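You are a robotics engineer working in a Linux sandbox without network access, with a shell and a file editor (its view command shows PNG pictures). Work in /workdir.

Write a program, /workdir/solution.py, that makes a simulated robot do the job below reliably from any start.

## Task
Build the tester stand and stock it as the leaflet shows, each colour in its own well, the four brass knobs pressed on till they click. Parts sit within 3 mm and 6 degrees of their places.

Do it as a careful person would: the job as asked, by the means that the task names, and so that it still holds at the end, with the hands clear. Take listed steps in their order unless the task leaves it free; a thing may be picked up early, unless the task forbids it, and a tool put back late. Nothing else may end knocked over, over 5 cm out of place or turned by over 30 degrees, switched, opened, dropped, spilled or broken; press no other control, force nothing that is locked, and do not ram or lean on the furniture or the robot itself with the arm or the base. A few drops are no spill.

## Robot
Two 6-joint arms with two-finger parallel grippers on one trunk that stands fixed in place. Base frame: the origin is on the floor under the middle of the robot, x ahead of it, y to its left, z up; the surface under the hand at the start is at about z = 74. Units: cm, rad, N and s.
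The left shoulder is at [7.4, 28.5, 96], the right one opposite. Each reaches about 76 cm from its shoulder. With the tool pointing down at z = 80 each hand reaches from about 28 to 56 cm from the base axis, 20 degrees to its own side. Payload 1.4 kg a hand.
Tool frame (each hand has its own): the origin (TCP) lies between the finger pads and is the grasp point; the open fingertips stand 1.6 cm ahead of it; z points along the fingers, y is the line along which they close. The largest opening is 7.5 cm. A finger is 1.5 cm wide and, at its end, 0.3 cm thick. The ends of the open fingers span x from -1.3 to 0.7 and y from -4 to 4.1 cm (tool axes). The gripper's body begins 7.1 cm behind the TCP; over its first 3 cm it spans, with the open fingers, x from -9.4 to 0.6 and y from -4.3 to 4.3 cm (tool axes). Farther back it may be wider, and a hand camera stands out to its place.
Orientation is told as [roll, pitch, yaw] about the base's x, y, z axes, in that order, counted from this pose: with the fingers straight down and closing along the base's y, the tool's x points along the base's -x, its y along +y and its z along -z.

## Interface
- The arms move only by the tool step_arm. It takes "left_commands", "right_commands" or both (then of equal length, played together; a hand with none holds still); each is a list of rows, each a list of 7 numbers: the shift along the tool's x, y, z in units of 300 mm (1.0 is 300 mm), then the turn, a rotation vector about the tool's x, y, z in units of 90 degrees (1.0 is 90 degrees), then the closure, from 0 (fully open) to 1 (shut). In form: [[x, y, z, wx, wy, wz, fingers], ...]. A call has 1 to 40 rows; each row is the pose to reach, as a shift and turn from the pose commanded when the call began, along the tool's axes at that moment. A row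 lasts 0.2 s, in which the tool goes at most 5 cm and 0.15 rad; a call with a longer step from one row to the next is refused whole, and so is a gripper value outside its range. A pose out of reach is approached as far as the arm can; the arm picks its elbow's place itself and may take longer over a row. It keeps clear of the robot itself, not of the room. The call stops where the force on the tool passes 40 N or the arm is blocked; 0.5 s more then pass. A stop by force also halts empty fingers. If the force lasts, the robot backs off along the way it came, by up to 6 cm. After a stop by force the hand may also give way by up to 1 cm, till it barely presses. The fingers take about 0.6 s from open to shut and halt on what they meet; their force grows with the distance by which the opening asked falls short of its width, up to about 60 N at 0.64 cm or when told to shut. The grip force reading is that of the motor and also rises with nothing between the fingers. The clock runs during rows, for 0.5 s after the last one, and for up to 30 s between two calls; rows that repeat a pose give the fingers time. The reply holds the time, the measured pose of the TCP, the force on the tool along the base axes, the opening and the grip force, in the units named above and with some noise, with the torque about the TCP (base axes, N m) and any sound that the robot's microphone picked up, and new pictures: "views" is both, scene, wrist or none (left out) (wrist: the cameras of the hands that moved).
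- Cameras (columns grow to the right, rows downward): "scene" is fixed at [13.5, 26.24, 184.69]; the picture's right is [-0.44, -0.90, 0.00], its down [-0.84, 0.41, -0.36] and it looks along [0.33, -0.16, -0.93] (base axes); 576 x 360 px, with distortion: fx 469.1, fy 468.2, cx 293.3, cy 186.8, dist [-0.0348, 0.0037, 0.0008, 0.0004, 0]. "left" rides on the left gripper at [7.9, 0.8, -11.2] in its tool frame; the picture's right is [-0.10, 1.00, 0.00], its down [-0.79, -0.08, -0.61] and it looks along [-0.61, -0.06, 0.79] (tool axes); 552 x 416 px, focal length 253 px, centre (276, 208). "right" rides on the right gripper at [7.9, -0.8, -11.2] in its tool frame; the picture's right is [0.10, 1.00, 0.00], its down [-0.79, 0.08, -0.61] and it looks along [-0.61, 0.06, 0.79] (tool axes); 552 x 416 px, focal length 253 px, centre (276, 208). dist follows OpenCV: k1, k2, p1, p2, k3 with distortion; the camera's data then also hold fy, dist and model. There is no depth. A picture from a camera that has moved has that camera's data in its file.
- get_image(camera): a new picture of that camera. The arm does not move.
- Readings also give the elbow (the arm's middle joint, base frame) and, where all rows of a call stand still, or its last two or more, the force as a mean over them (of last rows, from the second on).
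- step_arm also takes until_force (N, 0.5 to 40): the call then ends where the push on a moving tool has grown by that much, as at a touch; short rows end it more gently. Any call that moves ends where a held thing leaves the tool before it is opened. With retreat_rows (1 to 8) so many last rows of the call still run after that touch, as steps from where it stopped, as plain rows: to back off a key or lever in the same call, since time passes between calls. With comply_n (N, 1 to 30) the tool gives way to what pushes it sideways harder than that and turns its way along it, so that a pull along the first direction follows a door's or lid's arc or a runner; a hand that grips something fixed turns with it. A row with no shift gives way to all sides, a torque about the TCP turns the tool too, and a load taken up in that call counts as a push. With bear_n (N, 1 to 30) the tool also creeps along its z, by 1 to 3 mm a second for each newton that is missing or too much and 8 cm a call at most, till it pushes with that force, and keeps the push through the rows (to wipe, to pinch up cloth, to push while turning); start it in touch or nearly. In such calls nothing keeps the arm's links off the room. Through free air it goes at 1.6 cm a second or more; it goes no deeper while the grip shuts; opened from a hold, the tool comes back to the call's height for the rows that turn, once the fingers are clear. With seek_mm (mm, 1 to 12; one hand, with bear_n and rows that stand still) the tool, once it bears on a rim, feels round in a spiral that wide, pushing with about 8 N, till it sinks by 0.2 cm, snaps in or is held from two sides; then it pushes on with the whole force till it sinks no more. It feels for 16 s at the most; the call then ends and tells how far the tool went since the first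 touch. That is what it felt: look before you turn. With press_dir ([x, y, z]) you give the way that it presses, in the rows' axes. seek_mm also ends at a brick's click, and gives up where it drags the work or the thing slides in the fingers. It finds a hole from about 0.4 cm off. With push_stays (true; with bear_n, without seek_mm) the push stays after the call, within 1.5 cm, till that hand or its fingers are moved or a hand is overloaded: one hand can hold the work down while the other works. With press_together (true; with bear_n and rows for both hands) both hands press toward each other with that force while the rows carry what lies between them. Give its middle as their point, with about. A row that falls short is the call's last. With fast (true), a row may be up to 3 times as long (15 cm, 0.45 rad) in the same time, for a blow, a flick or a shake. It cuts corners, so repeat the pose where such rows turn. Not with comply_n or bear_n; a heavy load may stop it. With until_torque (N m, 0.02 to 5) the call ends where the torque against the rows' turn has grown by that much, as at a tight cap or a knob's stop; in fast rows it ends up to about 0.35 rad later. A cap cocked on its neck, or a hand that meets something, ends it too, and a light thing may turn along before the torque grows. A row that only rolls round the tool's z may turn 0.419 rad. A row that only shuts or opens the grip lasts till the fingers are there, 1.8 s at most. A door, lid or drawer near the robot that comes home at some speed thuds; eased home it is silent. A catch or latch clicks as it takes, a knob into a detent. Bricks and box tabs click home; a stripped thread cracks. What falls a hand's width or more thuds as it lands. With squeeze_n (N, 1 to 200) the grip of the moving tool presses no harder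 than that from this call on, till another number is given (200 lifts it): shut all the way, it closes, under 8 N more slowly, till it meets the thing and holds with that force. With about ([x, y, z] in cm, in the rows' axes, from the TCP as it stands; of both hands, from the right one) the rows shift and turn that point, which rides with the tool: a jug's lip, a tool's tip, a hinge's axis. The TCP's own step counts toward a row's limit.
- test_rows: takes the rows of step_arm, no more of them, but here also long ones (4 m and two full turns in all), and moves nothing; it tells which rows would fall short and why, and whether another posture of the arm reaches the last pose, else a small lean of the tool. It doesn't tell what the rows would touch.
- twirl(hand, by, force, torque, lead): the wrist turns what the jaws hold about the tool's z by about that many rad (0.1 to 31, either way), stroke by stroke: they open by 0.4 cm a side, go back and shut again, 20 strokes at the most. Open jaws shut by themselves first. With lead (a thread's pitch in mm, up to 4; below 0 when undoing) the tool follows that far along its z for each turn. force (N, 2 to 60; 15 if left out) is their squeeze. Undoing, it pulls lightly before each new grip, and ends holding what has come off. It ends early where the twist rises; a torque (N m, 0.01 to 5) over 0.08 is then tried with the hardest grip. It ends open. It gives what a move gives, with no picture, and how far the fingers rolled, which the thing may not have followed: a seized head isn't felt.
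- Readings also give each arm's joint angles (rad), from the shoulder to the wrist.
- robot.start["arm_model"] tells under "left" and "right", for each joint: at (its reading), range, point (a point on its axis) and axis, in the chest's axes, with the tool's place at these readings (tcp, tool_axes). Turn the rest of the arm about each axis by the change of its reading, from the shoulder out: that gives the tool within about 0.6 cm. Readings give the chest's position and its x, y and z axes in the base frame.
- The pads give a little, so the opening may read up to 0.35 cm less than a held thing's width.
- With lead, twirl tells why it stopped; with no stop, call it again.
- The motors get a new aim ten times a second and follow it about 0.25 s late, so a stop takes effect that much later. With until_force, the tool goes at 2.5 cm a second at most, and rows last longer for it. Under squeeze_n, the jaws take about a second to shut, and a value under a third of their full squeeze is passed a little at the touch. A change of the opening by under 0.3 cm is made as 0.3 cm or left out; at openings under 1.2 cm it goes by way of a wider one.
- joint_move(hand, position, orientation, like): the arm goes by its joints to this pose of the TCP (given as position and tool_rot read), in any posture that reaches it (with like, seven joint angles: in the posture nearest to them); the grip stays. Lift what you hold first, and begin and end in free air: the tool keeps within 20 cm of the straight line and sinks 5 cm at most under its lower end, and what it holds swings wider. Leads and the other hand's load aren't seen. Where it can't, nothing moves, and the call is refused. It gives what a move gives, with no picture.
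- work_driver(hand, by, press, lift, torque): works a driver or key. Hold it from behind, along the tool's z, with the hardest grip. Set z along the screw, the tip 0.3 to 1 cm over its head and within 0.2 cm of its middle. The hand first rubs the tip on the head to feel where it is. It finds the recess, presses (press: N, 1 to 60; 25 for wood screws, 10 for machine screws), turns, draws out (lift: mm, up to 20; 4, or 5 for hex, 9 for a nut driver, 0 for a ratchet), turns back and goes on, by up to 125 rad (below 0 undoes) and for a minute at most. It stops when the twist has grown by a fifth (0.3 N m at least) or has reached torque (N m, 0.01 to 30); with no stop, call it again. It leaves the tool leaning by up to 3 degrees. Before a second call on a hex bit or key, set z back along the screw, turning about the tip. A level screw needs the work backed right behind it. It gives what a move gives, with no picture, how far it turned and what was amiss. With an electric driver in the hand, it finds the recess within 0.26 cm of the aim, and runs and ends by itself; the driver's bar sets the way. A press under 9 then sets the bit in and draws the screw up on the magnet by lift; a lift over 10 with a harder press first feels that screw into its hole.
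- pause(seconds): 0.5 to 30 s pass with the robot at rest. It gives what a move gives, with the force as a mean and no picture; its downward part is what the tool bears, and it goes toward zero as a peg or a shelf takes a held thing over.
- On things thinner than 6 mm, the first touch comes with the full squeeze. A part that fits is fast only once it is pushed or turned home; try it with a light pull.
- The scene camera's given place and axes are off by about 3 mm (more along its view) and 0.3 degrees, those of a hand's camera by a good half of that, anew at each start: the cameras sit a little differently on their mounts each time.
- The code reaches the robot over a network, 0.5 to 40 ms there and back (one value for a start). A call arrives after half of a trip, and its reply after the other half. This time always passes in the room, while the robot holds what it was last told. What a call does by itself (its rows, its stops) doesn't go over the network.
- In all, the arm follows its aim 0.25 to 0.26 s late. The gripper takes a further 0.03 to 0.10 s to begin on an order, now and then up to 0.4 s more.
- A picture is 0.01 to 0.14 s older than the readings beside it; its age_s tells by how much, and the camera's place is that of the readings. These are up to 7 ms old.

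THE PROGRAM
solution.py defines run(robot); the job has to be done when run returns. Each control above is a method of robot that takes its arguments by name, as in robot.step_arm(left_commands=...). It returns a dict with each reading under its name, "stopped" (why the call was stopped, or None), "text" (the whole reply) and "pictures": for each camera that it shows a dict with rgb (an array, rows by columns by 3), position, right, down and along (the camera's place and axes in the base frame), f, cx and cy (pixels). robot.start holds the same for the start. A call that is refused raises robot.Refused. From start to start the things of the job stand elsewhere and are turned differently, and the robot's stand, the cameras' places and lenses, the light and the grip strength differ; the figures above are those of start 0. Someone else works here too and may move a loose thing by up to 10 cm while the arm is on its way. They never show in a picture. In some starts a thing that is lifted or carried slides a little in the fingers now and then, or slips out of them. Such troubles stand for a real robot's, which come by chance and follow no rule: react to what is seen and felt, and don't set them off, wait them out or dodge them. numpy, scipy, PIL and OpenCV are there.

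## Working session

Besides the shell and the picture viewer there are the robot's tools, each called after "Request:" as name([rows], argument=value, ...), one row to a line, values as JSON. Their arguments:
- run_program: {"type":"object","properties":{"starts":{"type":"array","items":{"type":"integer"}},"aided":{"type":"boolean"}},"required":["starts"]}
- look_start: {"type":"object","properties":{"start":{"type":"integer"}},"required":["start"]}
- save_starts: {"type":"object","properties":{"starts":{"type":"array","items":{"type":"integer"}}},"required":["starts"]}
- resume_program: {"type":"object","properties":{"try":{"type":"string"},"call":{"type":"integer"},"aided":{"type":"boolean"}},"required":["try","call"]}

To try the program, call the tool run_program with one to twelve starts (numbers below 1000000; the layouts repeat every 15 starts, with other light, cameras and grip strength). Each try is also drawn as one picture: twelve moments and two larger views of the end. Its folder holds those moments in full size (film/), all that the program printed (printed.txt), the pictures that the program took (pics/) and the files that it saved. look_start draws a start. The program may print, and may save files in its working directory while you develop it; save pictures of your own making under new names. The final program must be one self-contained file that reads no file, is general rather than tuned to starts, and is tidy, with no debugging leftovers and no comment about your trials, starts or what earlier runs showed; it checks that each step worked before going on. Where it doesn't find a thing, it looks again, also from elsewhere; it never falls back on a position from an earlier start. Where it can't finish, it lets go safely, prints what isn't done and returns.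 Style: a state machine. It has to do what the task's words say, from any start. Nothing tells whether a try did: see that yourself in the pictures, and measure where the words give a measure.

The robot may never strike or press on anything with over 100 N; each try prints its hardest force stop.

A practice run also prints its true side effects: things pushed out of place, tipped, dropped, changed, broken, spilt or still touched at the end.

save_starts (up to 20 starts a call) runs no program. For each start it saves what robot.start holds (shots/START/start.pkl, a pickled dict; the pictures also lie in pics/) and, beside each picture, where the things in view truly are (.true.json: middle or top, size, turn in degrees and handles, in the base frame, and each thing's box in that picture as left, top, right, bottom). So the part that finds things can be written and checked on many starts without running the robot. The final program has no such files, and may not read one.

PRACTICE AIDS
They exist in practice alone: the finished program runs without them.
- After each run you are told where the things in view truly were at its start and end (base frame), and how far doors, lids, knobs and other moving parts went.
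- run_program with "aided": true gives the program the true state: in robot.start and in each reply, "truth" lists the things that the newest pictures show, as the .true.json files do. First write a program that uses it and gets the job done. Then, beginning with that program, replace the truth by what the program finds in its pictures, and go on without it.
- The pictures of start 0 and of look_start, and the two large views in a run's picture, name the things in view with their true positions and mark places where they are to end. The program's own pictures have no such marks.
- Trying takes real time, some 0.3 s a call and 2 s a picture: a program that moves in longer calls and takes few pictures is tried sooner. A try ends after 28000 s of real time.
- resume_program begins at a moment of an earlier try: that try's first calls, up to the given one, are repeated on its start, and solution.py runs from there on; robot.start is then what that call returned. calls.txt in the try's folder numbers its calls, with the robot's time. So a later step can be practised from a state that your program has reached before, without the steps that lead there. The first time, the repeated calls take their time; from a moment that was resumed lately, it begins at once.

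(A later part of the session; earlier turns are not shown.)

```bash
cd /workdir && wc -l src/*.py && cat src/90_job.py
```

```text
  111 src/10_geom.py
   71 src/20_kin.py
   95 src/30_shapes.py
   74 src/32_parts.py
  173 src/35_belief.py
  269 src/40_vision.py
  205 src/50_plan.py
  169 src/55_scene.py
  157 src/57_steps.py
  300 src/60_arm.py
  414 src/90_job.py
 2038 total


# ---------------------------------------------------------------- the job

VIEWS = [(29, 30, 101, 0, 12), (42, 30, 98, 0, 28), (34, 10, 98, -15, 20), (30, 42, 100, 25, 25), (24, 14, 102, -40, 8)]
PARKS = [VIEWS[0], VIEWS[3], (22, 52, 102, 50, 20)]
GRASP_LEEWAY = np.r_[0.2, 0.13, 0.16, rad([1.5, 3.0, 1.5])]
WATCH_ANGLES = [(80, 35), (60, 22), (95, 24)]
HOVER, MOST_MISHAPS, REGRASP_EVERY, MOST_SHOVES = 0.7, 10, 4, 6


class State(Enum):
    SURVEY = auto()
    CALIBRATE = auto()
    READ_LEAFLET = auto()
    PLAN = auto()
    SHOVE = auto()
    PICK = auto()
    CARRY = auto()
    ALIGN = auto()
    INSERT = auto()
    PRESS = auto()
    RELEASE = auto()
    RECOVER = auto()
    SEARCH = auto()
    GIVE_UP = auto()
    INSPECT = auto()
    FINISH = auto()
    DONE = auto()


def view_joints(arm, view):
    x, y, z, yaw, pitch = view
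    return arm.joints_for(tool_pose((x, MIRROR[arm.side] * y, z), MIRROR[arm.side] * rad(yaw), rad(pitch)))


def seat_leeway(thing):
    """How exactly a thing has to be lined up with its seat, as a twist about the middle of its underside."""
    x, y, _ = thing.shape.high
    return np.r_[0.07, 0.07, 0.02, np.minimum([0.12 / y, 0.12 / x], rad(1.5)), rad(10) if thing.grip.round else min(0.05 / max(x, y), rad(2))]


class Job:
    """A state machine: each state is the method of the same name, which returns the next state."""

    def __init__(self, robot):
        self.belief = Belief()
        self.body, self.scene = Body(robot, self.belief), Scene(self.belief)
        self.arms, self.state = self.body.arms, State.SURVEY
        self.asked, self.steps = [], []
        self.step = self.grasp = self.shoving = self.origin = self.spin = self.trouble = None
        self.mishaps = self.shoves = self.inspections = 0

    def run(self):
        while self.state is not State.DONE:
            try:
                self.state = getattr(self, self.state.name.lower())()
            except Trouble as trouble:
                self.trouble, self.mishaps = trouble, self.mishaps + 1
                self.state = State.RECOVER if self.mishaps <= MOST_MISHAPS else State.GIVE_UP

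    # ---- helpers

    @property
    def arm(self):
        return self.grasp.arm

    def look(self, arms, *needed):
        """Each needed thing has to be seen or, if it is hidden, held or resting on something that is seen."""
        pictures = self.body.pictures(*arms)
        verdicts = [self.scene.study(picture, needed) for picture in pictures]
        for thing in needed:
            own, roots = ([verdict.get(t) for verdict in verdicts] for t in (thing, thing.root))
            if not any(own) and (False in own or not any(roots) and thing.carrier not in self.arms):
                raise Trouble(f"the {thing.name} isn't to be seen")
        return pictures

    def look_for(self, thing):
        """Looks at where a thing should be, from several sides if need be; True if it is there."""
        for bearing, slope in ((0, 50), (35, 42), (-35, 42)):
            middle = apply(thing.pose, [thing.shape.middle])
            arm = self.body.left if middle[0, 1] > bearing / 5 else self.body.right
            with suppress(Trouble):
                if self.view(arm, middle, rad(bearing), slope, 28, thing):
                    return True
        return False

    def travel(self, arm, goal):
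        """Takes an arm to the goal, after parking the other one if it is in the way."""
        way = np.linspace(arm.q, goal, 10)[1:]
        if arm.gap_to_other(way, arm.other.q).min() > 1.5:
            with suppress(NoWay):
                return arm.travel(goal, self.scene.known())
        posts = [view_joints(arm.other, view) for view in PARKS]
        arm.other.travel(max(posts, key=lambda post: min(arm.gap_to_other(way, post).min(), 5)), self.scene.known())
        return arm.travel(goal, self.scene.known())

    def view(self, arm, points, bearing, slope, distance, *needed):
        """Takes a picture of the points from about the given side; None if the arm can't get there."""
        goal = viewpoint(arm, points, bearing, slope, distance, self.scene.known())
        if goal is None:
            return None
        arm.set_opening(7.5)
        try:
            self.travel(arm, goal)
        except NoWay:
            return None
        return self.look([arm], *needed)[0]

    def entry(self, offset=(0, 0, 0)):
        """The held thing's pose as it is about to go into its seat."""
        return self.step.seat.pose @ frame(p=offset + self.step.seat.depth * UP) @ self.spin

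    def post_watcher(self):
        """Puts the idle hand, if it can get there, where its camera sees the seat from another side than the working one."""
        step, watcher = self.step, self.arm.other
        hold = step.seat.pose @ self.spin @ inv(step.thing.place)
        x, y, _ = step.thing.shape.high
        points = apply(step.seat.pose, lattice((-x, x), (-y, y), step.seat.depth + 0.3))
        bearing = yaw_of(hold[:3, :3] @ TOOL_DOWN)
        aside, slope = WATCH_ANGLES[self.mishaps % len(WATCH_ANGLES)]
        bearing = max(bearing + rad(aside), -0.3) if watcher.side == "right" else min(bearing - rad(aside), 0.3)
        if abs(bearing) > rad(100):
            bearing = 0.0
        planned = self.arm.joints_for(np.array([backed(hold, step.thing.grip.stand_off), hold]))
        goal = viewpoint(watcher, points, bearing, slope, 23, self.scene.known(), planned)
        if goal is not None and sweep(watcher, watcher.q, goal) > 1:
            watcher.set_opening(7.5)
            with suppress(NoWay):
                watcher.travel(goal, self.scene.known())

    def take_hold(self):
        arm, thing, hold = self.arm, self.grasp.thing, self.grasp.holds[0]
        planned, pinch = thing.pose, frame(p=PINCH)
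        arm.set_opening(thing.grip.opening)
        self.travel(arm, arm.joints_for(backed(planned @ hold, thing.grip.stand_off)))
        self.look([arm], thing)
        if norm((thing.pose - planned)[:3, 3]) > 2.0:
            raise Trouble(f"the {thing.name} has been moved")
        if np.isinf(awkwardness(arm, (thing.pose @ hold)[None], 0, thing.grip, self.scene.known(without=[thing]))[0]):
            raise Trouble(f"no room to grasp the {thing.name}")
        arm.straight(backed(thing.pose @ hold, 0.4), pace=0.9)
        for _ in range(2):
            arm.aim(pinch, thing.pose @ hold @ pinch, GRASP_LEEWAY)
            self.look([arm], thing)
            if arm.miss(pinch, thing.pose @ hold @ pinch, GRASP_LEEWAY, 0) < 2:
                break
        arm.shut(thing.grip.squeeze)
        if not arm.holds(thing):
            raise Trouble(f"the fingers didn't close on the {thing.name}")

    def load_height(self):
        """How high the lowest corner of the held thing is over the mouth of its seat."""
        thing, seat = self.step.thing, self.step.seat
        x, y, _ = thing.shape.high
        return apply(thing.pose, lattice((-x, x), (-y, y), 0))[:, 2].min() - seat.pose[2, 3] - seat.depth

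    def put_back(self):
        """Makes it the next step to return the held thing to where it was taken from."""
        self.step = Step(self.step.thing, self.origin, interim=True)
        self.steps.insert(0, self.step)

    def let_go(self):
        arm, grip = self.arm, self.grasp.thing.grip
        arm.load = None
        arm.rest()
        arm.set_opening(grip.opening)
        arm.rest(3)
        arm.withdraw(grip.stand_off)

    def step_done(self):
        if not self.steps.pop(0).interim:
            self.mishaps = self.shoves = 0
        return State.PLAN

    # ---- states

    def survey(self):
        for view in VIEWS:
            arms = [arm for arm in self.arms if arm.clearance(view_joints(arm, view)[None], self.scene.known())[0] > 2.5]
            for arm in arms:
                arm.set_opening(7.5)
                self.travel(arm, view_joints(arm, view))
            for picture in self.look(arms):
                for thing in self.scene.missing():
                    self.scene.find(picture, thing)
            if not self.scene.missing() and view is not VIEWS[0]:
                return State.PLAN if self.asked else State.CALIBRATE
        raise Trouble("can't find the " + ", ".join(thing.name for thing in self.scene.missing()))

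    def calibrate(self):
        """Views known things from very different postures, which tells how far each arm is off its readings."""
        scene = self.scene
        for arm, outer in zip(self.arms, (scene.rack, scene.tray)):
            for thing, bearing, slope in ((outer, 10, 20), (scene.base, -10, 68), (scene.base, -50, 30)):
                self.view(arm, apply(thing.pose, [(-3, 6 * MIRROR[arm.side], 3)]), rad(bearing) * MIRROR[arm.side], slope, 26)
            self.travel(arm, view_joints(arm, VIEWS[0]))
        return State.READ_LEAFLET

    def read_leaflet(self):
        scene = self.scene
        for distance, slope in ((22, 25), (25, 35), (21, 15), (30, 30)):
            dots = apply(scene.leaflet.pose @ shift(-0.2), [*PLAN_DOTS, BLANK_PAPER])
            picture = self.view(self.body.right if dots[0, 1] < 0 else self.body.left, dots, yaw_of(scene.easel.pose), slope, distance)
            testers = picture and (scene.read_plan(picture) or scene.find(picture, scene.easel) and scene.read_plan(picture))
            if testers:
                self.asked = leaflet_steps(scene, testers)
                self.steps, self.mishaps = list(self.asked), 0
                return State.PLAN
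        raise Trouble("can't read the leaflet")

    def plan(self):
        arms, scene = self.arms, self.scene
        self.step = self.grasp = None
        may_shove = self.shoves < MOST_SHOVES
        if may_shove and len(scene.group(scene.rack)) == 1 and astray(scene.rack, scene.rack.pose):
            self.shoving = shove_back(arms, scene, scene.rack) or clearing_shove(arms, scene)
            if self.shoving:
                return State.SHOVE
        if not self.steps:
            return State.INSPECT
        step = self.step = self.steps[0]
        if step.seated():
            return self.step_done()
        grasp = grasp_for(arms, scene, step)
        if grasp.cost > EASY_ENOUGH and step.stopover:
            self.steps.insert(0, Step(step.thing, step.stopover, interim=True))
            step.stopover = None
            return State.PLAN
        if grasp.cost > EASY_ENOUGH and may_shove:
            self.shoving = helpful_shove(arms, scene, step, grasp.cost) or np.isinf(grasp.cost) and clearing_shove(arms, scene)
            if self.shoving:
                return State.SHOVE
        if np.isinf(grasp.cost):
            raise Trouble(f"the {step.thing.name} is out of reach")
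        self.grasp = grasp
        return State.PICK

    def shove(self):
        self.grasp, thing = self.shoving.grasp, self.shoving.thing
        self.shoves += 1
        self.take_hold()
        arm, start, thing.shoved = self.arm, thing.pose, True
        hold = inv(start) @ arm.pose
        length = sweep(arm, arm.q, arm.joints_for(self.shoving.pose @ hold))
        try:
            arm.drag(slide(start, self.shoving.pose, np.r_[np.linspace(0, 1, int(length / 1.5) + 3)[1:], 1, 1]) @ hold)
        finally:
            thing.put(None, on_table(arm.pose @ inv(hold)), sliding(0.6, 3))
        self.let_go()
        self.look([arm], thing)
        return State.PLAN

    def pick(self):
        self.take_hold()
        arm, thing = self.arm, self.step.thing
        lift = self.step.sites[0][1]
        self.origin = thing.seat or Seat(None, thing.pose)
        thing.pinched_by(arm, self.grasp.holds[0])
        arm.load, self.body.clicked = thing, False
        arm.straight(shift(z=lift + 0.5) @ arm.pose, pace=0.4, rest=1)
        self.look([arm], thing)
        return State.CARRY

    def carry(self):
        arm, thing, seat = self.arm, self.step.thing, self.step.seat
        holds = seat.pose @ thing.grip.spins @ inv(thing.place)
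        costs = awkwardness(arm, holds, seat.depth + LIFT, thing.grip, self.scene.known())
        if costs.min() > self.grasp.cost + 6 and not self.step.interim:
            self.mishaps += 1
            self.put_back()
            return State.CARRY
        self.spin = thing.grip.spins[costs.argmin()]
        self.travel(arm, arm.joints_for(backed(self.entry(seat.way_in) @ inv(thing.place), 4.0)))
        self.post_watcher()
        planned = seat.pose
        self.look(self.arms, thing, *seat.guides)
        if norm((seat.pose - planned)[:3, 3]) > 1.5:
            raise Trouble(f"the place for the {thing.name} has been moved")
        arm.straight(self.entry(seat.way_in + HOVER * UP) @ inv(thing.place), pace=0.8, rest=1)
        if seat.way_in.any():
            arm.straight(self.entry(0.15 * seat.way_in + HOVER * UP) @ inv(thing.place))
        return State.ALIGN

    def align(self):
        arm, thing = self.arm, self.step.thing
        leeway = seat_leeway(thing) * (1 if self.step.seat.depth else 2.5)
        for good_enough in (1.3, 1.5, 1.8, 2.1, 2.5, 3.0):
            arm.aim(thing.place, self.entry(), leeway, HOVER)
            self.look(self.arms, thing, *self.step.seat.guides)
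            if arm.miss(thing.place, self.entry(), leeway, HOVER) < good_enough:
                return State.INSERT
            if self.load_height() < -0.1:
                break
        raise Trouble(f"can't line up the {thing.name}")

    def insert(self):
        arm, step, thing = self.arm, self.step, self.step.thing
        landing, _ = arm.nearest(thing.place, self.entry(), seat_leeway(thing), [1])
        arm.sink(landing, step.seat.depth)
        arm.rest()
        thing.loosen(thing.slip(0.08, 1.5))
        self.look(self.arms, thing, *step.seat.guides)
        if step.seat.depth and step.error()[0] > 0.15 + 0.35 * step.seat.depth + 0.2 * step.clicks:
            thing.loosen(thing.slip(0.15, 3))
            raise Trouble(f"the {thing.name} didn't go in")
        return State.PRESS if step.clicks else State.RELEASE

    def press(self):
        arm, point = self.arm, self.step.thing.pose[:3, 3]
        goal = arm.joints_for(shift(z=-0.3) @ arm.pose)
        for force in range(6, 28, 2):
            arm.push(goal, force, point)
            if self.body.clicked:
                arm.push(goal, 3, point)
                return State.RELEASE
        raise Trouble("the knob didn't click")

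    def release(self):
        step, thing = self.step, self.step.thing
        if step.seat.carrier:
            thing.hand_over(step.seat.carrier)
            thing.loosen(spreads(0.1, 1.0))
        else:
            thing.put(None, on_table(thing.pose), sliding(0.5, 2))
        thing.seat = step.seat.carrier and step.seat
        self.let_go()
        self.look(self.arms, thing, *step.seat.guides)
        if not (step.clicks or step.interim or step.seated()):
            raise Trouble(f"the {thing.name} isn't seated")
        return self.step_done()

    def recover(self):
        """Gets the hand clear. A load that is still held is tried again or, now and then, put back to be grasped anew."""
        if self.grasp:
            arm, thing = self.arm, self.grasp.thing
            if arm.load and self.step.clicks and self.body.clicked:
                return State.RELEASE
            if arm.load and arm.holds(thing):
                arm.rest()
                with suppress(NoWay):
                    arm.straight(shift(z=np.clip(1.2 - self.load_height(), 0.5, 3.5)) @ arm.pose, pace=0.4)
                if self.mishaps % REGRASP_EVERY == 0 and not self.step.interim:
                    self.put_back()
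                self.look(self.arms, thing)
                return State.CARRY
            if arm.load:
                thing.forget()
                self.steps = [step for step in self.steps if not step.interim]
            if arm.closure == 1 or arm.clearance(arm.q[None], self.scene.known())[0] < 1:
                self.let_go()
        self.grasp = None
        return State.SEARCH if self.step else State.SURVEY

    def search(self):
        """Looks for the step's thing and its seat; what isn't where it should be is sought all over the table."""
        wanted = [self.step.thing, *self.step.seat.guides]
        for thing in dict.fromkeys([t.root for t in wanted] + wanted):
            if thing.known and not self.look_for(thing):
                thing.forget()
        return State.SURVEY if self.scene.missing() else State.PLAN

    def give_up(self):
        """Drops the step and, if they rest on it, the later ones. A load is put back or, failing that, set down where it is."""
        print(f"Giving up: {self.trouble}.")
        scene, step = self.scene, self.step
        self.mishaps = self.shoves = 0
        if step is None:
            return State.FINISH
        vital = step.thing in (*scene.panels, scene.lower, scene.upper)
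        self.steps = [other for other in self.steps if other.thing is not step.thing and not vital]
        if self.grasp and self.arm.load:
            if not step.interim:
                self.put_back()
                return State.CARRY
            with suppress(Trouble):
                self.arm.set_down()
            step.thing.put(None, step.thing.pose, sliding(1, 5))
            self.let_go()
        return State.PLAN if scene.base.known and scene.rack.known else State.FINISH

    def inspect(self):
        """Looks the stand over from both sides. A loose part that has left its seat is placed once more."""
        scene, self.inspections = self.scene, self.inspections + 1
        loose = [step for step in self.asked[self.asked.index(next(s for s in self.asked if s.thing is scene.board)):] if step.seated()]
        seen = set()
        for arm in self.arms:
            side = MIRROR[arm.side]
            picture = self.view(arm, apply(scene.base.pose, [(0, 5 * side, 10)]), yaw_of(scene.base.pose) - side * rad(25), 30, 32)
            verdicts = scene.study(picture, [step.thing for step in loose]) if picture else {}
            seen |= {step for step in loose if verdicts.get(step.thing) is not False}
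        for step in loose:
            if step not in seen and not self.look_for(step.thing):
                step.thing.forget()
        if self.inspections < 2:
            self.steps = [step for step in loose if not step.seated()]
        if not self.steps:
            return State.FINISH
        return State.SURVEY if scene.missing() else State.PLAN

    def finish(self):
        for arm in self.arms:
            with suppress(Trouble):
                arm.set_opening(7.5)
                self.travel(arm, view_joints(arm, VIEWS[0]))
        undone = [f"the {step.thing.name}" for step in self.asked if not step.seated()] if self.asked else ["the whole stand"]
        if self.scene.rack.known and astray(self.scene.rack, self.scene.rack.pose, 1.15):
            undone.append("putting back the rack")
        print("Not done: " + ", ".join(undone) + "." if undone else "The stand is built and stocked.")
        return State.DONE


def run(robot):
    Job(robot).run()
```

```bash
cd /workdir && cat src/60_arm.py
```

```text
# ---------------------------------------------------------------- moving the arms

HAND_MIDDLE = (-3.0, 0.0, -10.0)
DOWNWARD, LONGEST_LEAD = np.eye(6)[1], 11.2
HAND_CORNERS = [(8.9, 0, -12.3), (0, 2, -1), (0, -2, -1)]
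TRUNK = Shape(boxes=[(-20, -70, 0, 15.5, 70, 86)], rods=[(x, y, 6.0, 80, 100) for x, y, _ in SHOULDER.values()])


class Trouble(Exception):
    """Something did not go as it should."""


class NoWay(Trouble):
    """A move was given up before it began."""


class Arm(Limb):
    """A soft arm: a joint only moves while its command leads it by enough to overcome its friction."""

    STIFFNESS = np.array([80.0, 80.0, 80.0, 10.0, 10.0, 10.0])
    FRICTION = np.array([4.3, 1.7, 12, 8.6, 10.5, 10.6]) / 1000
    FRICTION_PER_CM = np.array([0, 0.48, 0, 0.8, 0.6, 0]) / 1000
    SMALLEST_STEP = np.array([2.5, 4, 4, 3, 3, 3]) / 1000
    RUN_UP = np.array([7, 8, 8, 14, 14, 12]) / 1000
    HEADING = np.array([1, 1, -1, -1, 1, 1])

    def __init__(self, body, side):
        super().__init__(body.belief, side)
        self.body, self.drift = body, np.zeros(6)
        self.command = self.load = self.white = None
        self.closure, self.synced = 0.0, False

    @property
    def other(self):
        return self.body.right if self.side == "left" else self.body.left

    def spheres(self, q, width, load):
        """Centres (a row for each set of joints) and radii of spheres that cover arm, hand and load."""
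        own = hand_spheres(width)
        if load and self.load:
            points = apply(self.load.place, self.load.shape.edges[::4, :3])
            own = np.vstack([own, np.c_[points, np.full(len(points), 0.1)]])
        centres = np.concatenate([apply(self.pose_at(q), own[:, :3]), apply(self.stand, link_spheres(self.side, q + self.offsets))], -2)
        return centres, np.r_[own[:, 3], np.full(5, LINK_RADIUS)]

    def clearance(self, q, things, width=None, load=True, cap=3.0, other_at=None):
        """The least gap, at each set of joints, to the table, the things and the other arm at the joints given for it."""
        centres, radii = self.spheres(q, self.width if width is None else width, load)
        gaps = np.minimum(clearance(centres, radii, [t for t in things if t is not self.load], cap), (centres[..., 2] - radii).min(1) - TABLE)
        corners = apply(forward(self.side, q), HAND_CORNERS)
        gaps = np.minimum(gaps, TRUNK.distance(corners.reshape(-1, 3)).reshape(len(q), -1).min(1) - 2.6)
        return gaps if other_at is None else np.minimum(gaps, self.gap_to_other(q, other_at))

    def gap_to_other(self, q, other_at):
        """The room, at each set of joints, beyond what the robot keeps between its arms; it keeps more round the wrists and links."""
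        (mine, radii), (theirs, sizes) = self.spheres(q, self.width, True), self.other.spheres(other_at, self.other.width, True)
        a, b = ((r > 0.9) | (np.arange(len(r)) % 5 == 0) for r in (radii, sizes))
        return (norm(mine[:, a, None] - theirs[b], axis=-1) - 1.5 * (radii[a, None] + sizes[b])).min((1, 2)) - 3.0

    def rows(self, commands):
        back = inv(forward(self.side, self.command))
        scale = np.repeat([30, np.pi / 2], 3)
        return [[*map(float, untwist(back @ forward(self.side, q)) / scale), self.closure] for q in commands]

    def play(self, commands, **options):
        """Sends joint commands, a row for each and more where a step would be too long."""
        rows = [self.command]
        for q in commands:
            q = within_reach(q)
            step = untwist(inv(forward(self.side, rows[-1])) @ forward(self.side, q))
            parts = int(max(norm(step[:3]) / 4.3, norm(step[3:]) / 0.13)) + 1
            rows += list(np.linspace(rows[-1], q, parts + 1)[1:])
        for first in range(1, len(rows), 40):
            chunk = rows[first:first + 40]
            reply = self.body.call("step_arm", **{f"{self.side}_commands": self.rows(chunk)}, **options)
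            self.command = chunk[-1]
            if reply["stopped"] or "out of reach" in reply["text"]:
                self.body.lose_commands()
                raise Trouble(f"the {self.side} arm {reply['stopped'] or 'fell short'}")
            if self.load and not self.holds(self.load):
                raise Trouble(f"the {self.load.name} has slipped out")

    def sync(self):
        """Sets the command anew, in free air, so that it is known exactly."""
        command = within_reach(self.command_for(self.q), 0.03)
        T = forward(self.side, command)
        angles = Rotation.from_matrix(T[:3, :3] @ TOOL_DOWN).as_euler("xyz")
        with suppress(NoWay):
            reply = self.body.call("joint_move", hand=self.side, position=T[:3, 3].tolist(), orientation=angles.tolist())
            self.command, self.synced = command, True
            if reply["stopped"]:
                self.body.lose_commands()

    def lead_against(self, q, force, point, torque=(0, 0, 0)):
        """The lead with which the joints exert a force at a point, and a torque in N cm."""
        return np.r_[force, torque] @ self.jacobian(q, point) / 100 / self.STIFFNESS

    def command_for(self, q, heading=0):
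        """The command that brings the joints to q when they come with the signs of heading; for zero, that keeps them there."""
        pose = self.pose_at(q)
        levers = np.abs(self.jacobian(q, apply(pose, HAND_MIDDLE))[2])
        command = q + self.drift + np.sign(heading) * (self.FRICTION + self.FRICTION_PER_CM * levers)
        if self.load:
            command += self.lead_against(q, self.load.grip.weight * UP, apply(pose @ self.load.place, self.load.shape.middle))
        return command

    def lever(self, point):
        """How far a point on the tool sinks for a radian of the shoulder."""
        return -self.jacobian(self.q, point)[2, 1]

    def follow(self, path, rest=2):
        """Takes the joints through a path; those with next to nothing to do stay where they are."""
        path = np.vstack([self.q, path])
        idle = np.abs(path - self.q).max(0) < self.SMALLEST_STEP
        path[:, idle] = self.q[idle]
        commands = [self.command_for(q, q - before) for before, q in zip(path, path[1:])]
        self.via = [q for q in path[1:-1] if norm(q - path[-1]) > 0.05]
        self.play(commands + commands[-1:] * rest)

    def approach(self, goal):
        """Backs off the joints that have to move, toward the robot, and brings them in from there; learns from what they miss."""
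        moving = goal != self.q
        heading = self.HEADING * moving
        run_up, goal = self.RUN_UP * heading, goal + self.lag * moving + self.PLAY * heading
        self.via = [goal - 2 * run_up]
        self.play([self.command_for(goal - run_up, -heading)] * 2
                  + [self.command_for(goal - share * run_up, heading) for share in (1, 0.5, 0, 0, 0)])
        self.drift += 0.25 * moving * np.clip(goal - self.q, -self.RUN_UP, self.RUN_UP)
        self.drift = np.clip(self.drift, -self.RUN_UP, self.RUN_UP)

    def straight(self, pose, pace=0.6, rest=2):
        """Moves the tool along a straight line, by pace cm a row."""
        start = self.pose
        step = untwist(inv(start) @ pose)
        count = int(max(norm(step[:3]), 25 * norm(step[3:])) / pace) + 1
        path = self.joints_for(np.array([start @ twist(step * share) for share in np.arange(1, count + 1) / count]))
        if joint_room(path).min() < -0.1:
            raise NoWay(f"the {self.side} arm can't reach")
        self.follow(path, rest)

    def withdraw(self, distance):
        """Backs the hand away, as nearly along its way out as the arm reaches."""
        inward = (SHOULDER[self.side] - self.pose[:3, 3]) * (1, 1, 0)
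        poses = frame(p=np.outer((0, 0.2, 0.4, 0.7), distance * inward / norm(inward))) @ backed(self.pose, distance)
        self.straight(poses[np.minimum(joint_room(self.joints_for(poses)), 0).argmax()], pace=0.9)

    def travel(self, goal, things):
        if not self.synced:
            self.sync()
        stops = route(self, goal, things)
        path = []
        for start, end in zip(stops, stops[1:]):
            count = int(sweep(self, start, end) / 2.6 + 2.5)
            shares = np.arange(1, count + 1) / count
            path += list(start + np.outer(shares - 0.6 * np.sin(2 * np.pi * shares) / (2 * np.pi), end - start))
        self.follow(path, rest=3)

    def nearest(self, rider, goal, leeway, free):
        """The joints that bring a frame riding on the tool nearest to the goal when only the free ones move, and the miss in leeways."""
        q = self.q.copy()
        for _ in range(3):
            T = self.pose_at(q) @ rider
            miss = untwist(inv(T) @ goal) / leeway
            J = block_diag(T[:3, :3].T, T[:3, :3].T) @ self.jacobian(q, T[:3, 3]) / leeway[:, None]
            q[free] += np.linalg.pinv(J[:, free]) @ miss
        return q, norm(miss)

    def miss(self, rider, goal, leeway, hover):
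        """How far the rider is off the goal; from a hover, how far it would be once the shoulder alone had lowered it."""
        height = (self.pose @ rider - goal)[2, 3]
        if hover and not 0.35 * hover < height < 1.8 * hover:
            return np.inf
        return self.nearest(rider, goal, leeway, [1] if hover else [])[1]

    def aim(self, rider, goal, leeway, hover=0.0):
        """Works at the miss until it is small, with no more joints than need be, since each comes to rest a little at random."""
        for attempt in range(10):
            if self.miss(rider, goal, leeway, hover) < 1 + 0.06 * attempt:
                break
            for free in ([0, 4, 5], [3], [0, 3, 4, 5], [1, 2, 3], [0, 1, 2, 3, 4, 5]):
                q, miss = self.nearest(rider, goal, leeway, sorted({*free, 1}) if hover else free)
                if miss < 0.7:
                    break
            if hover:
                q[1] -= hover / self.lever(goal[:3, 3])
                if 1 not in free and abs(q[1] - self.q[1]) * self.lever(goal[:3, 3]) < 0.4 * hover:
                    q[1] = self.q[1]
            self.approach(q)

    def bear(self, goal, force, point, rows=2):
        """Heads for the goal, and presses down with a force at a point on the tool once there."""
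        heading = np.where(np.abs(goal - self.q) < self.SMALLEST_STEP, 0, goal - self.q)
        command = self.command_for(goal, heading) + self.lead_against(goal, -force * UP, point)
        self.play([(self.command + command) / 2] + [command] * (rows - 1))

    def push(self, goal, force, point):
        """Presses down hard. Where that takes too long a lead, the push leans toward the line from the wrist, where the arm is stiffer."""
        stiff = point - apply(self.stand, linkage(self.side, goal + self.offsets)[1][3])
        for share in np.linspace(0, 1, 11):
            lead = self.lead_against(goal, -force * (UP + share * stiff * (1, 1, 0) / stiff[2]), point)
            command = self.command_for(goal, lead) + lead
            if norm((self.pose_at(command) - self.pose)[:3, 3]) < LONGEST_LEAD:
                break
        self.play([command] * 2)

    def wiggle(self, goal, force, point, sideways, arm_length):
        """Eases off, then presses down lightly while a sideways force goes round and a twist goes to and fro."""
        command = self.command_for(goal, DOWNWARD) + self.lead_against(goal, -force * UP, point)
        leads = [self.lead_against(goal, sideways * np.array([np.cos(a), np.sin(a), 0]), point, sideways * arm_length * np.sin(0.75 * a) * UP)
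                 for a in np.arange(16) * np.pi / 4]
        self.play([self.command_for(goal, -DOWNWARD)] * 2 + [command + lead for lead in leads] + [command] * 2)

    def sink(self, landing, depth):
        """Lowers the load to the landing and on into its seat, wiggling it where it stalls. Returns how deep it went."""
        def gone():
            return ((top - self.pose) @ self.load.place)[2, 3]

        top, stalls = self.pose_at(landing), 0
        point = (top @ self.load.place)[:3, 3]
        self.follow([(self.q + landing) / 2, landing + DOWNWARD * 0.2 / self.lever(point)], rest=0)
        while gone() < depth + 0.3 and stalls < (4 if gone() < depth - min(0.3, 0.4 * depth) else 1):
            before, goal = gone(), self.joints_for(shift(z=-gone() - (0.05 if stalls else 0.45)) @ top)
            if stalls:
                self.wiggle(goal, 1.5, point, 1.0 + 0.8 * stalls, 3 + 0.6 * self.load.shape.high[:2].max())
            else:
                self.bear(goal, 2.0, point)
            stalls = 0 if gone() - before > (0.15 if stalls else 0.06) else stalls + 1
        return gone()

    def set_down(self):
        """Lowers the load until something bears it."""
        for _ in range(60):
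            before, point = self.pose[2, 3], (self.pose @ self.load.place)[:3, 3]
            self.bear(self.joints_for(shift(z=-0.6) @ self.pose), 1.0, point, rows=3)
            if before - self.pose[2, 3] < 0.1:
                break

    def drag(self, poses):
        """Takes the tool through poses against friction, adding to each joint's lead what it falls short."""
        extra, most = np.zeros(6), np.array([7, 7, 5, 3, 3, 1.5]) / self.STIFFNESS
        for goal in self.joints_for(poses):
            command = self.command_for(goal, goal - self.q) + extra
            self.play([(self.command + command) / 2, command, command])
            extra = np.clip(extra + 0.6 * (goal - self.q), -most, most)

    def rest(self, rows=1, **options):
        """Takes the strain off the joints."""
        self.play([self.command_for(self.q)] * rows, **options)

    def set_opening(self, width):
        """The opening that the fingers are to take with the next rows."""
        self.closure = max(0.0, 1 - width / 7.5)

    def holds(self, thing):
        return self.closure == 1 and abs(self.width - thing.grip.size) < 0.28

    def shut(self, squeeze):
        self.closure = 1.0
        self.rest(6, squeeze_n=squeeze)


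class Body:
    """Both arms and the line to the robot."""

    def __init__(self, robot, belief):
        self.robot, self.belief, self.clicked = robot, belief, False
        self.left, self.right = self.arms = Arm(self, "left"), Arm(self, "right")
        self.read(robot.start)
        self.lose_commands()

    def lose_commands(self):
        """At the start and after a stop, all that is known of either arm's command is that it is near the reading."""
        for arm in self.arms:
            arm.command, arm.synced = arm.q, False

    def read(self, reply):
        for arm in self.arms:
            arm.read(reply)
        self.clicked |= any(sound in str(reply.get("heard")) for sound in ("snap", "click"))
        return reply

    def call(self, control, **arguments):
        try:
            return self.read(getattr(self.robot, control)(**arguments))
        except self.robot.Refused as refusal:
            raise NoWay(f"{control} was refused: {refusal}") from None

    def picture(self, data, arm):
        picture = Picture(data, arm, arm.white)
        picture.block_fingers(arm.other, 5)
        centres, radii = arm.other.spheres(arm.other.q, arm.other.width, False)
        picture.block_spheres(centres[radii > 0.9], radii[radii > 0.9] + 0.6)
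        arm.white = picture.white
        return picture

    def pictures(self, *arms):
        reply = self.call("step_arm", views="wrist", **{f"{arm.side}_commands": arm.rows([arm.command]) for arm in arms})
        return [self.picture(reply["pictures"][arm.side], arm) for arm in arms]
```

```bash
cd /workdir && cat src/55_scene.py src/57_steps.py
```

```text
# ---------------------------------------------------------------- the things on the table

INKS = {"green": (0.25, 0.43, 0.25), "orange": (0.7, 0.42, 0.25), "blue": (0.19, 0.27, 0.52),
        "pink": (0.72, 0.46, 0.55), "purple": (0.29, 0.2, 0.4), "red": (0.52, 0.19, 0.19)}
SEATED = spreads((0.05, 0.05, 0.03), (0.3, 0.3, 0.4))


def sliding(distance, degrees):
    return spreads((distance, distance, 0), (0, 0, degrees))


def on_table(pose):
    return flat(*pose[:2, 3], yaw_of(pose))


class Seat:
    """A place on a carrier (None for the table), and how deep a thing goes into it."""

    way_in = np.zeros(3)

    def __init__(self, carrier, place, depth=0.0):
        self.carrier, self.place, self.depth = carrier, place, depth

    @property
    def pose(self):
        return self.place if self.carrier is None else self.carrier.pose @ self.place

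    @property
    def guides(self):
        """The things that have to be seen to know where the seat is."""
        return [self.carrier] if self.carrier else []


class ShelfSeat(Seat):
    """A pair of pins, wherever the panels stand in their slots. The shelf comes in from the front, clear of the step behind."""

    way_in = np.array([-1.3, 0, 0])

    def __init__(self, base, panels, pin, hole_x):
        self.carrier, self.panels, self.pin, self.hole_x, self.depth = base, panels, pin, hole_x, PIN

    @property
    def place(self):
        right, left = (apply(panel.place, (self.pin[0], 0, self.pin[1])) for panel in self.panels)
        across = left - right
        return frame(rot_z(np.arctan2(-across[0], across[1])), (left + right) / 2) @ shift(-self.hole_x)

    @property
    def guides(self):
        return self.panels


class Scene:
    def __init__(self, belief):
        self.belief, self.things = belief, []
        self.base = self.add("base", BASE, BASE_GRIP)
        self.rack = self.add("rack", RACK, RACK_GRIP)
        self.panels = [self.add("side panel", PANEL, PANEL_GRIP, Seat(self.rack, shift(0, y, 0.6), 1.4)) for y in POCKET_YS]
        self.board = self.add("name board", BOARD, BOARD_GRIP, Seat(self.rack, shift(-1.5, 4.2, 0.4), 1.6))
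        self.upper = self.add("slotted shelf", SLOTTED_SHELF, SLOTTED_GRIP)
        self.lower = self.add("plain shelf", PLAIN_SHELF, PLAIN_GRIP)
        self.tray = self.add("tray", TRAY)
        self.knobs = [self.add("knob", KNOB, KNOB_GRIP, Seat(self.tray, shift(-2.2, y, TRAY_TOP), 0.6)) for y in TRAY_YS]
        self.holders = [self.add("blotter holder", HOLDER, HOLDER_GRIP, Seat(self.tray, shift(2.2, y, 0.6), PEG)) for y in TRAY_YS]
        self.easel = self.add("easel", EASEL)
        self.leaflet = self.add("leaflet", LEAFLET).put(self.easel, shift(z=0.55) @ frame(rot_y(rad(30))), spreads(0, 0))
        self.testers = {colour: self.add(f"{colour} tester", tester_bottle(colour), TESTER_GRIP) for colour in INKS}
        self.jar = self.add("jar", JAR, JAR_GRIP)

    def add(self, name, shape, grip=None, seat=None):
        thing = Thing(self.belief, name, shape, grip)
        self.things.append(thing)
        if seat:
            thing.put(seat.carrier, seat.place, SEATED).seat = seat
        return thing

    def group(self, first, without=()):
        """A thing and all that rests on it."""
        return [first] + [t for part in self.things if part.carrier is first and part not in without for t in self.group(part, without)]

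    def known(self, without=()):
        return [t for t in self.things if t.known and t not in without]

    def roots(self):
        return [t for t in self.things if t.carrier is None]

    def missing(self):
        return [t for t in self.roots() if not t.known]

    def room_around(self, thing, poses):
        """The gap between the thing, were it at each of the poses, and all that doesn't rest on it."""
        low, high = thing.shape.low, thing.shape.high
        points = apply(poses, lattice(*(np.linspace(a, b, int((b - a) / 2) + 3) for a, b in zip(low[:2], high[:2])), 0.7))
        return clearance(points, np.zeros(points.shape[1]), self.known(without=self.group(thing)))

    def find(self, picture, thing):
        """Searches the picture for a thing standing anywhere on the table; True if it is there."""
        before = thing.carrier, thing.place
        small = thing.shape.high[1] < 3
        step, yaws = (0.5, 0) if small else (1.0, rad(np.arange(-48, 49, 6)))
        places = flat(*grid(np.arange(21, 68 if small else 80, step), np.arange(-62, 58, step), yaws))
        thing.put(None, flat(0, 0), spreads(0, 0))
        best, best_merit = None, 0
        for place in likely_places(picture, self.group(thing), places):
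            thing.place = place
            if self.room_around(thing, place[None])[0] < -0.65:
                continue
            fit = Fit(picture, self.group(thing), self.known(), sliding(0.6 * step, 3)).run()
            tint = fit.tint() or 0
            merit = (fit.share + tint - thing.shape.crisp - 0.45) * fit.count
            if fit.count > 0.2 * len(fit.edges) + 30 and fit.share > thing.shape.crisp and tint > 0.35 and merit > best_merit:
                best, best_merit = (place, fit), merit
        if best is None:
            thing.put(*before, sliding(0.5, 2))
            return False
        thing.place = best[0]
        best[1].accept(sliding(4, 15))
        thing.seat, thing.home = None, thing.home if thing.shoved else thing.pose
        return True

    def slacks(self, thing):
        """How far the thing may have gone unnoticed: as a rule, and after each kind of mishap."""
        if thing.carrier is None:
            return sliding(0.02, 0.08), sliding(0.6, 3)
        if isinstance(thing.carrier, Thing):
            return spreads(0.005, 0.02), spreads(0.25, 2.5)
        return thing.slip(0.02, 0.2), spreads((0.04, 0.04, 0.6), 0.5), thing.slip(0.08, 5)

    def observe(self, picture, group, needed):
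        """Fits a group to the picture: True if it is there, False if it plainly isn't, None if that can't be told."""
        crisp = group[0].shape.crisp
        usual, *mishaps = (Fit(picture, group, self.known(), slack) for slack in self.slacks(group[0]))
        if usual.count < (12 if needed else 40):
            return None
        best = usual.run()
        doubt = 0.85 if isinstance(group[0].carrier, Limb) else crisp - (0.07 if needed else 0.2)
        if usual.surprise > 4.5 or usual.share < doubt:
            mishap = max((fit.run() for fit in mishaps), key=lambda fit: fit.share - 0.02 * fit.surprise)
            if usual.surprise > 4.5 or mishap.share > max(usual.share + 0.12 + 3 / max(usual.count, 1), crisp - 0.07):
                best = mishap
        if best.surprise < 4.5 and best.share > crisp - (0.18 if needed and best is usual else 0.07):
            best.accept()
            return True
        return False if best.share < crisp - 0.25 or (best.tint() or 1) < 0.15 else None

    def study(self, picture, needed=()):
        """Corrects the camera and all things in sight, the needed ones each by itself. Returns the verdict on each."""
        roots = [t for t in self.roots() if t.known]
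        parts = [t for t in needed if t.carrier is not None]
        verdicts = {}
        for thing in roots + parts:
            verdicts[thing] = self.observe(picture, self.group(thing, parts), thing in needed)
            if verdicts[thing] is False and thing.carrier is None:
                verdicts[thing] = self.find(picture, thing)
        return verdicts

    def read_plan(self, picture):
        """The testers in the order of the leaflet's plan, or None unless its colours are plain to see."""
        fit = Fit(picture, [self.leaflet], self.known(), spreads(0.1, 0.3)).run()
        dots = np.array([*PLAN_DOTS, BLANK_PAPER])
        pixels = picture.pixels(apply(fit.relative, dots[:, None] + lattice(0, (-0.08, 0, 0.08), (-0.08, 0, 0.08))))
        if not picture.shows(pixels).all() or not fit.unhidden(dots, fit.solids).all():
            return None
        colours = picture.colour[picture.index(pixels)].mean(1)
        misses = norm(chroma(colours[:-1] / colours[-1])[:, None] - chroma(np.array(list(INKS.values()))), axis=2)
        rows, order = linear_sum_assignment(misses ** 2)
        return [self.testers[list(INKS)[i]] for i in order] if misses[rows, order].max() < 0.13 else None


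# ---------------------------------------------------------------- the steps, and making them possible

LIFT, EASY_ENOUGH, SHOVE_COST = 1.0, 3.0, 2.0
MAY_STAY_CM, MAY_STAY_TURN = 4.2, rad(26)


class Step:
    """Putting one thing into its seat. With a stopover it may change hands there; an interim step only parks it."""

    def __init__(self, thing, seat, stopover=None, clicks=False, interim=False):
        self.thing, self.seat, self.stopover, self.clicks, self.interim = thing, seat, stopover, clicks, interim

    @property
    def sites(self):
        depth = self.thing.seat.depth if self.thing.seat else 0.0
        return [(self.thing.pose, depth + LIFT), (self.seat.pose, self.seat.depth + LIFT)]

    def error(self):
        """How far the thing is from its seat, in cm and degrees; a round thing may face any way."""
        off = inv(self.seat.pose) @ self.thing.pose
        return norm(off[:3, 3]), np.degrees(tilt_of(off) if self.thing.grip.round else norm(rotvec(off[:3, :3])))

    def seated(self):
        if not (self.thing.known and self.seat.carrier.known):
            return False
        distance, degrees = self.error()
        return distance < 0.35 + 0.15 * self.clicks and degrees < 5.5


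def leaflet_steps(scene, testers):
    base, (right, left) = scene.base, scene.panels
    left_slot, right_slot = (Seat(base, shift(SLOT_X, y, BASE_TOP - PANEL_DEPTH), PANEL_DEPTH) for y in SIDE_YS)
    pins = [Seat(panel, shift(x, 0, z + SHELF_TOP), PIN - SHELF_TOP) for x, z in PINS[::-1] for panel in (left, right)]
    wells = [Seat(shelf, shift(x, y, SHELF_TOP - WELL_DEPTH), WELL_DEPTH)
             for shelf, x in ((scene.upper, UPPER_WELL_X), (scene.lower, 0)) for y in WELL_YS]
    holes = [Seat(base, shift(FRONT_ROW_X, y, BASE_TOP - PEG), PEG) for y in HOLDER_YS]
    return [Step(right, right_slot, stopover=left_slot), Step(left, left_slot),
            Step(scene.lower, ShelfSeat(base, scene.panels, PINS[0], 0)),
            Step(scene.upper, ShelfSeat(base, scene.panels, PINS[1], UPPER_HOLE_X)),
            *(Step(knob, pin, clicks=True) for knob, pin in zip(scene.knobs, pins)),
            Step(scene.board, Seat(scene.upper, shift(BOARD_SLOT_X, 0, SHELF_TOP - BOARD_DEPTH), BOARD_DEPTH)),
            *map(Step, testers, wells), *map(Step, scene.holders, holes),
            Step(scene.jar, Seat(base, shift(FRONT_ROW_X, JAR_Y, BASE_TOP - JAR_DEPTH), JAR_DEPTH))]


def grasp_for(arms, scene, step):
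    return best_grasp(arms, step.thing, [(*site, scene.known(without=[step.thing])) for site in step.sites])


def astray(thing, poses, share=1.0):
    """Whether the thing would be too far from where it was found to be left there."""
    off = inv(thing.home) @ poses
    return (norm(off[..., :2, 3], axis=-1) > share * MAY_STAY_CM) | (np.abs(yaw_of(off)) > share * MAY_STAY_TURN)


def slide(start, end, shares):
    """Poses on the table between two others."""
    shares = np.asarray(shares)[..., None]
    turn = wrap(yaw_of(end) - yaw_of(start))
    return frame(rot_z(yaw_of(start) + shares[..., 0] * turn), start[..., :3, 3] * (1 - shares) + end[..., :3, 3] * shares)


class Shove:
    """Sliding something over the table to a new pose."""

    def __init__(self, arms, scene, thing, pose):
        self.thing, self.pose = thing, pose
        sites = [(thing.pose, 0.4, scene.known(without=[thing])), (pose, 0.4, scene.known(without=scene.group(thing)))]
        self.grasp = best_grasp(arms, thing, sites)


def crowding(scene, poses):
    """A cost for the base at each pose: the finished stand would be in the way of a hand that has yet to pull the rack."""
    rack = scene.rack
    if len(scene.group(rack)) == 1 and not astray(rack, rack.pose):
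        return np.zeros(len(poses))
    hold = rack.pose @ tool_pose((-2, np.mean(POCKET_YS), RACK_TOP), 0, rad(42))
    pulls = (0, 0 if rack.shoved else -3)
    centres = apply(inv(poses), np.vstack([apply(shift(x) @ hold, BODY_SPHERES[:, :3]) for x in pulls]))
    gaps = STAND.distance(centres.reshape(-1, 3)).reshape(len(poses), len(pulls), -1) - BODY_SPHERES[:, 3]
    return 3 * np.clip(1 - gaps.min((1, 2)) / 2.0, 0, 2)


def shove_choices(arms, scene, thing):
    """Poses to which a thing on the table might be slid, the present one first, and the cost of each."""
    if thing.grip is None or thing.grip.round:
        return thing.pose[None], np.zeros(1)
    dx, dy, turn = grid((0, 2, -2, -3.8, -6.5, -10), (0, -1.5, 1.5, -3.5, 3.5, 6.5), (0, -6, 6, -14, 14, -24, 24, -38, 38))
    poses = flat(thing.pose[0, 3] + dx, thing.pose[1, 3] + dy, yaw_of(thing.pose) + rad(turn))
    room = np.minimum(*(scene.room_around(thing, slide(thing.pose, poses, np.full(len(poses), share))) for share in (0.5, 1)))
    costs = SHOVE_COST + np.hypot(dx, dy) / 8 + np.abs(turn) / (20 if thing is scene.base else 50)
    if thing in (scene.base, scene.rack):
        costs += (4 if thing is scene.base else 1.5) * SHOVE_COST * astray(thing, poses)
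    if thing is scene.base:
        costs += crowding(scene, poses)
    holds, others = thing.grip.poses, scene.known(without=[thing])
    costs += np.min([awkwardness(arm, thing.pose @ holds, 0.4, thing.grip, others)
                     + awkwardness(arm, poses[:, None] @ holds, 0.4, thing.grip) for arm in arms], (0, 2))
    costs[0] = 0
    free = (room >= min(1.5, room[0])) & np.isfinite(costs)
    return poses[free], costs[free]


def helpful_shove(arms, scene, step, present_cost):
    """A shove of the part, of what it stands in or of the base that makes the step worth the while; or None."""
    def cost_with(places):
        before = [root.place for root in roots]
        for root, place in zip(roots, places):
            root.place = place
        cost = grasp_for(arms, scene, step).cost
        for root, place in zip(roots, before):
            root.place = place
        return cost

    grip, ends = step.thing.grip, (step.thing.root, step.seat.carrier.root)
    roots = list(dict.fromkeys(ends))
    choices = [shove_choices(arms, scene, root) for root in roots]
    holds = grip.spins[::4, None] @ grip.poses
    tables = [[price[:, None] + sum(awkwardness(arm, (poses @ inv(root.pose) @ pose)[:, None, None] @ holds, lift, grip).min(1)
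                                    for end, (pose, lift) in zip(ends, step.sites) if end is root)
               for root, (poses, price) in zip(roots, choices)] for arm in arms]
    for _ in range(60):
        totals = np.array([grip.costs + sum(table.min(0) for table in own) for own in tables])
        arm, hold = np.unravel_index(totals.argmin(), totals.shape)
        picks = [table[:, hold].argmin() for table in tables[arm]]
        if not totals[arm, hold] < present_cost:
            break
        if not any(picks):
            tables[arm][0][0, hold] = np.inf
            continue
        which = np.flatnonzero(picks)[0]
        shove = Shove(arms, scene, roots[which], choices[which][0][picks[which]])
        if shove.grasp.cost < 6 and cost_with([poses[pick] for (poses, _), pick in zip(choices, picks)]) < min(present_cost - SHOVE_COST, 8):
            return shove
        for own in tables:
            own[which][picks[which]] = np.inf
    return None


def clearing_shove(arms, scene):
    """A shove of the base that makes room for a hand at the rack; or None."""
    poses, costs = shove_choices(arms, scene, scene.base)
    crowded = crowding(scene, poses)
    for i in sorted(np.flatnonzero(crowded < crowded[0] - 1), key=costs.__getitem__)[:20]:
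        shove = Shove(arms, scene, scene.base, poses[i])
        if shove.grasp.cost < 6:
            return shove
    return None


def shove_back(arms, scene, thing):
    """The easiest shove that takes a thing back near to where it was found; or None."""
    shoves = [Shove(arms, scene, thing, pose) for pose in slide(thing.pose, thing.home, np.linspace(0.2, 1, 9))
              if not astray(thing, pose, 0.8) and scene.room_around(thing, pose[None])[0] > 0.3]
    return min((shove for shove in shoves if np.isfinite(shove.grasp.cost)), key=lambda shove: shove.grasp.cost, default=None)
```

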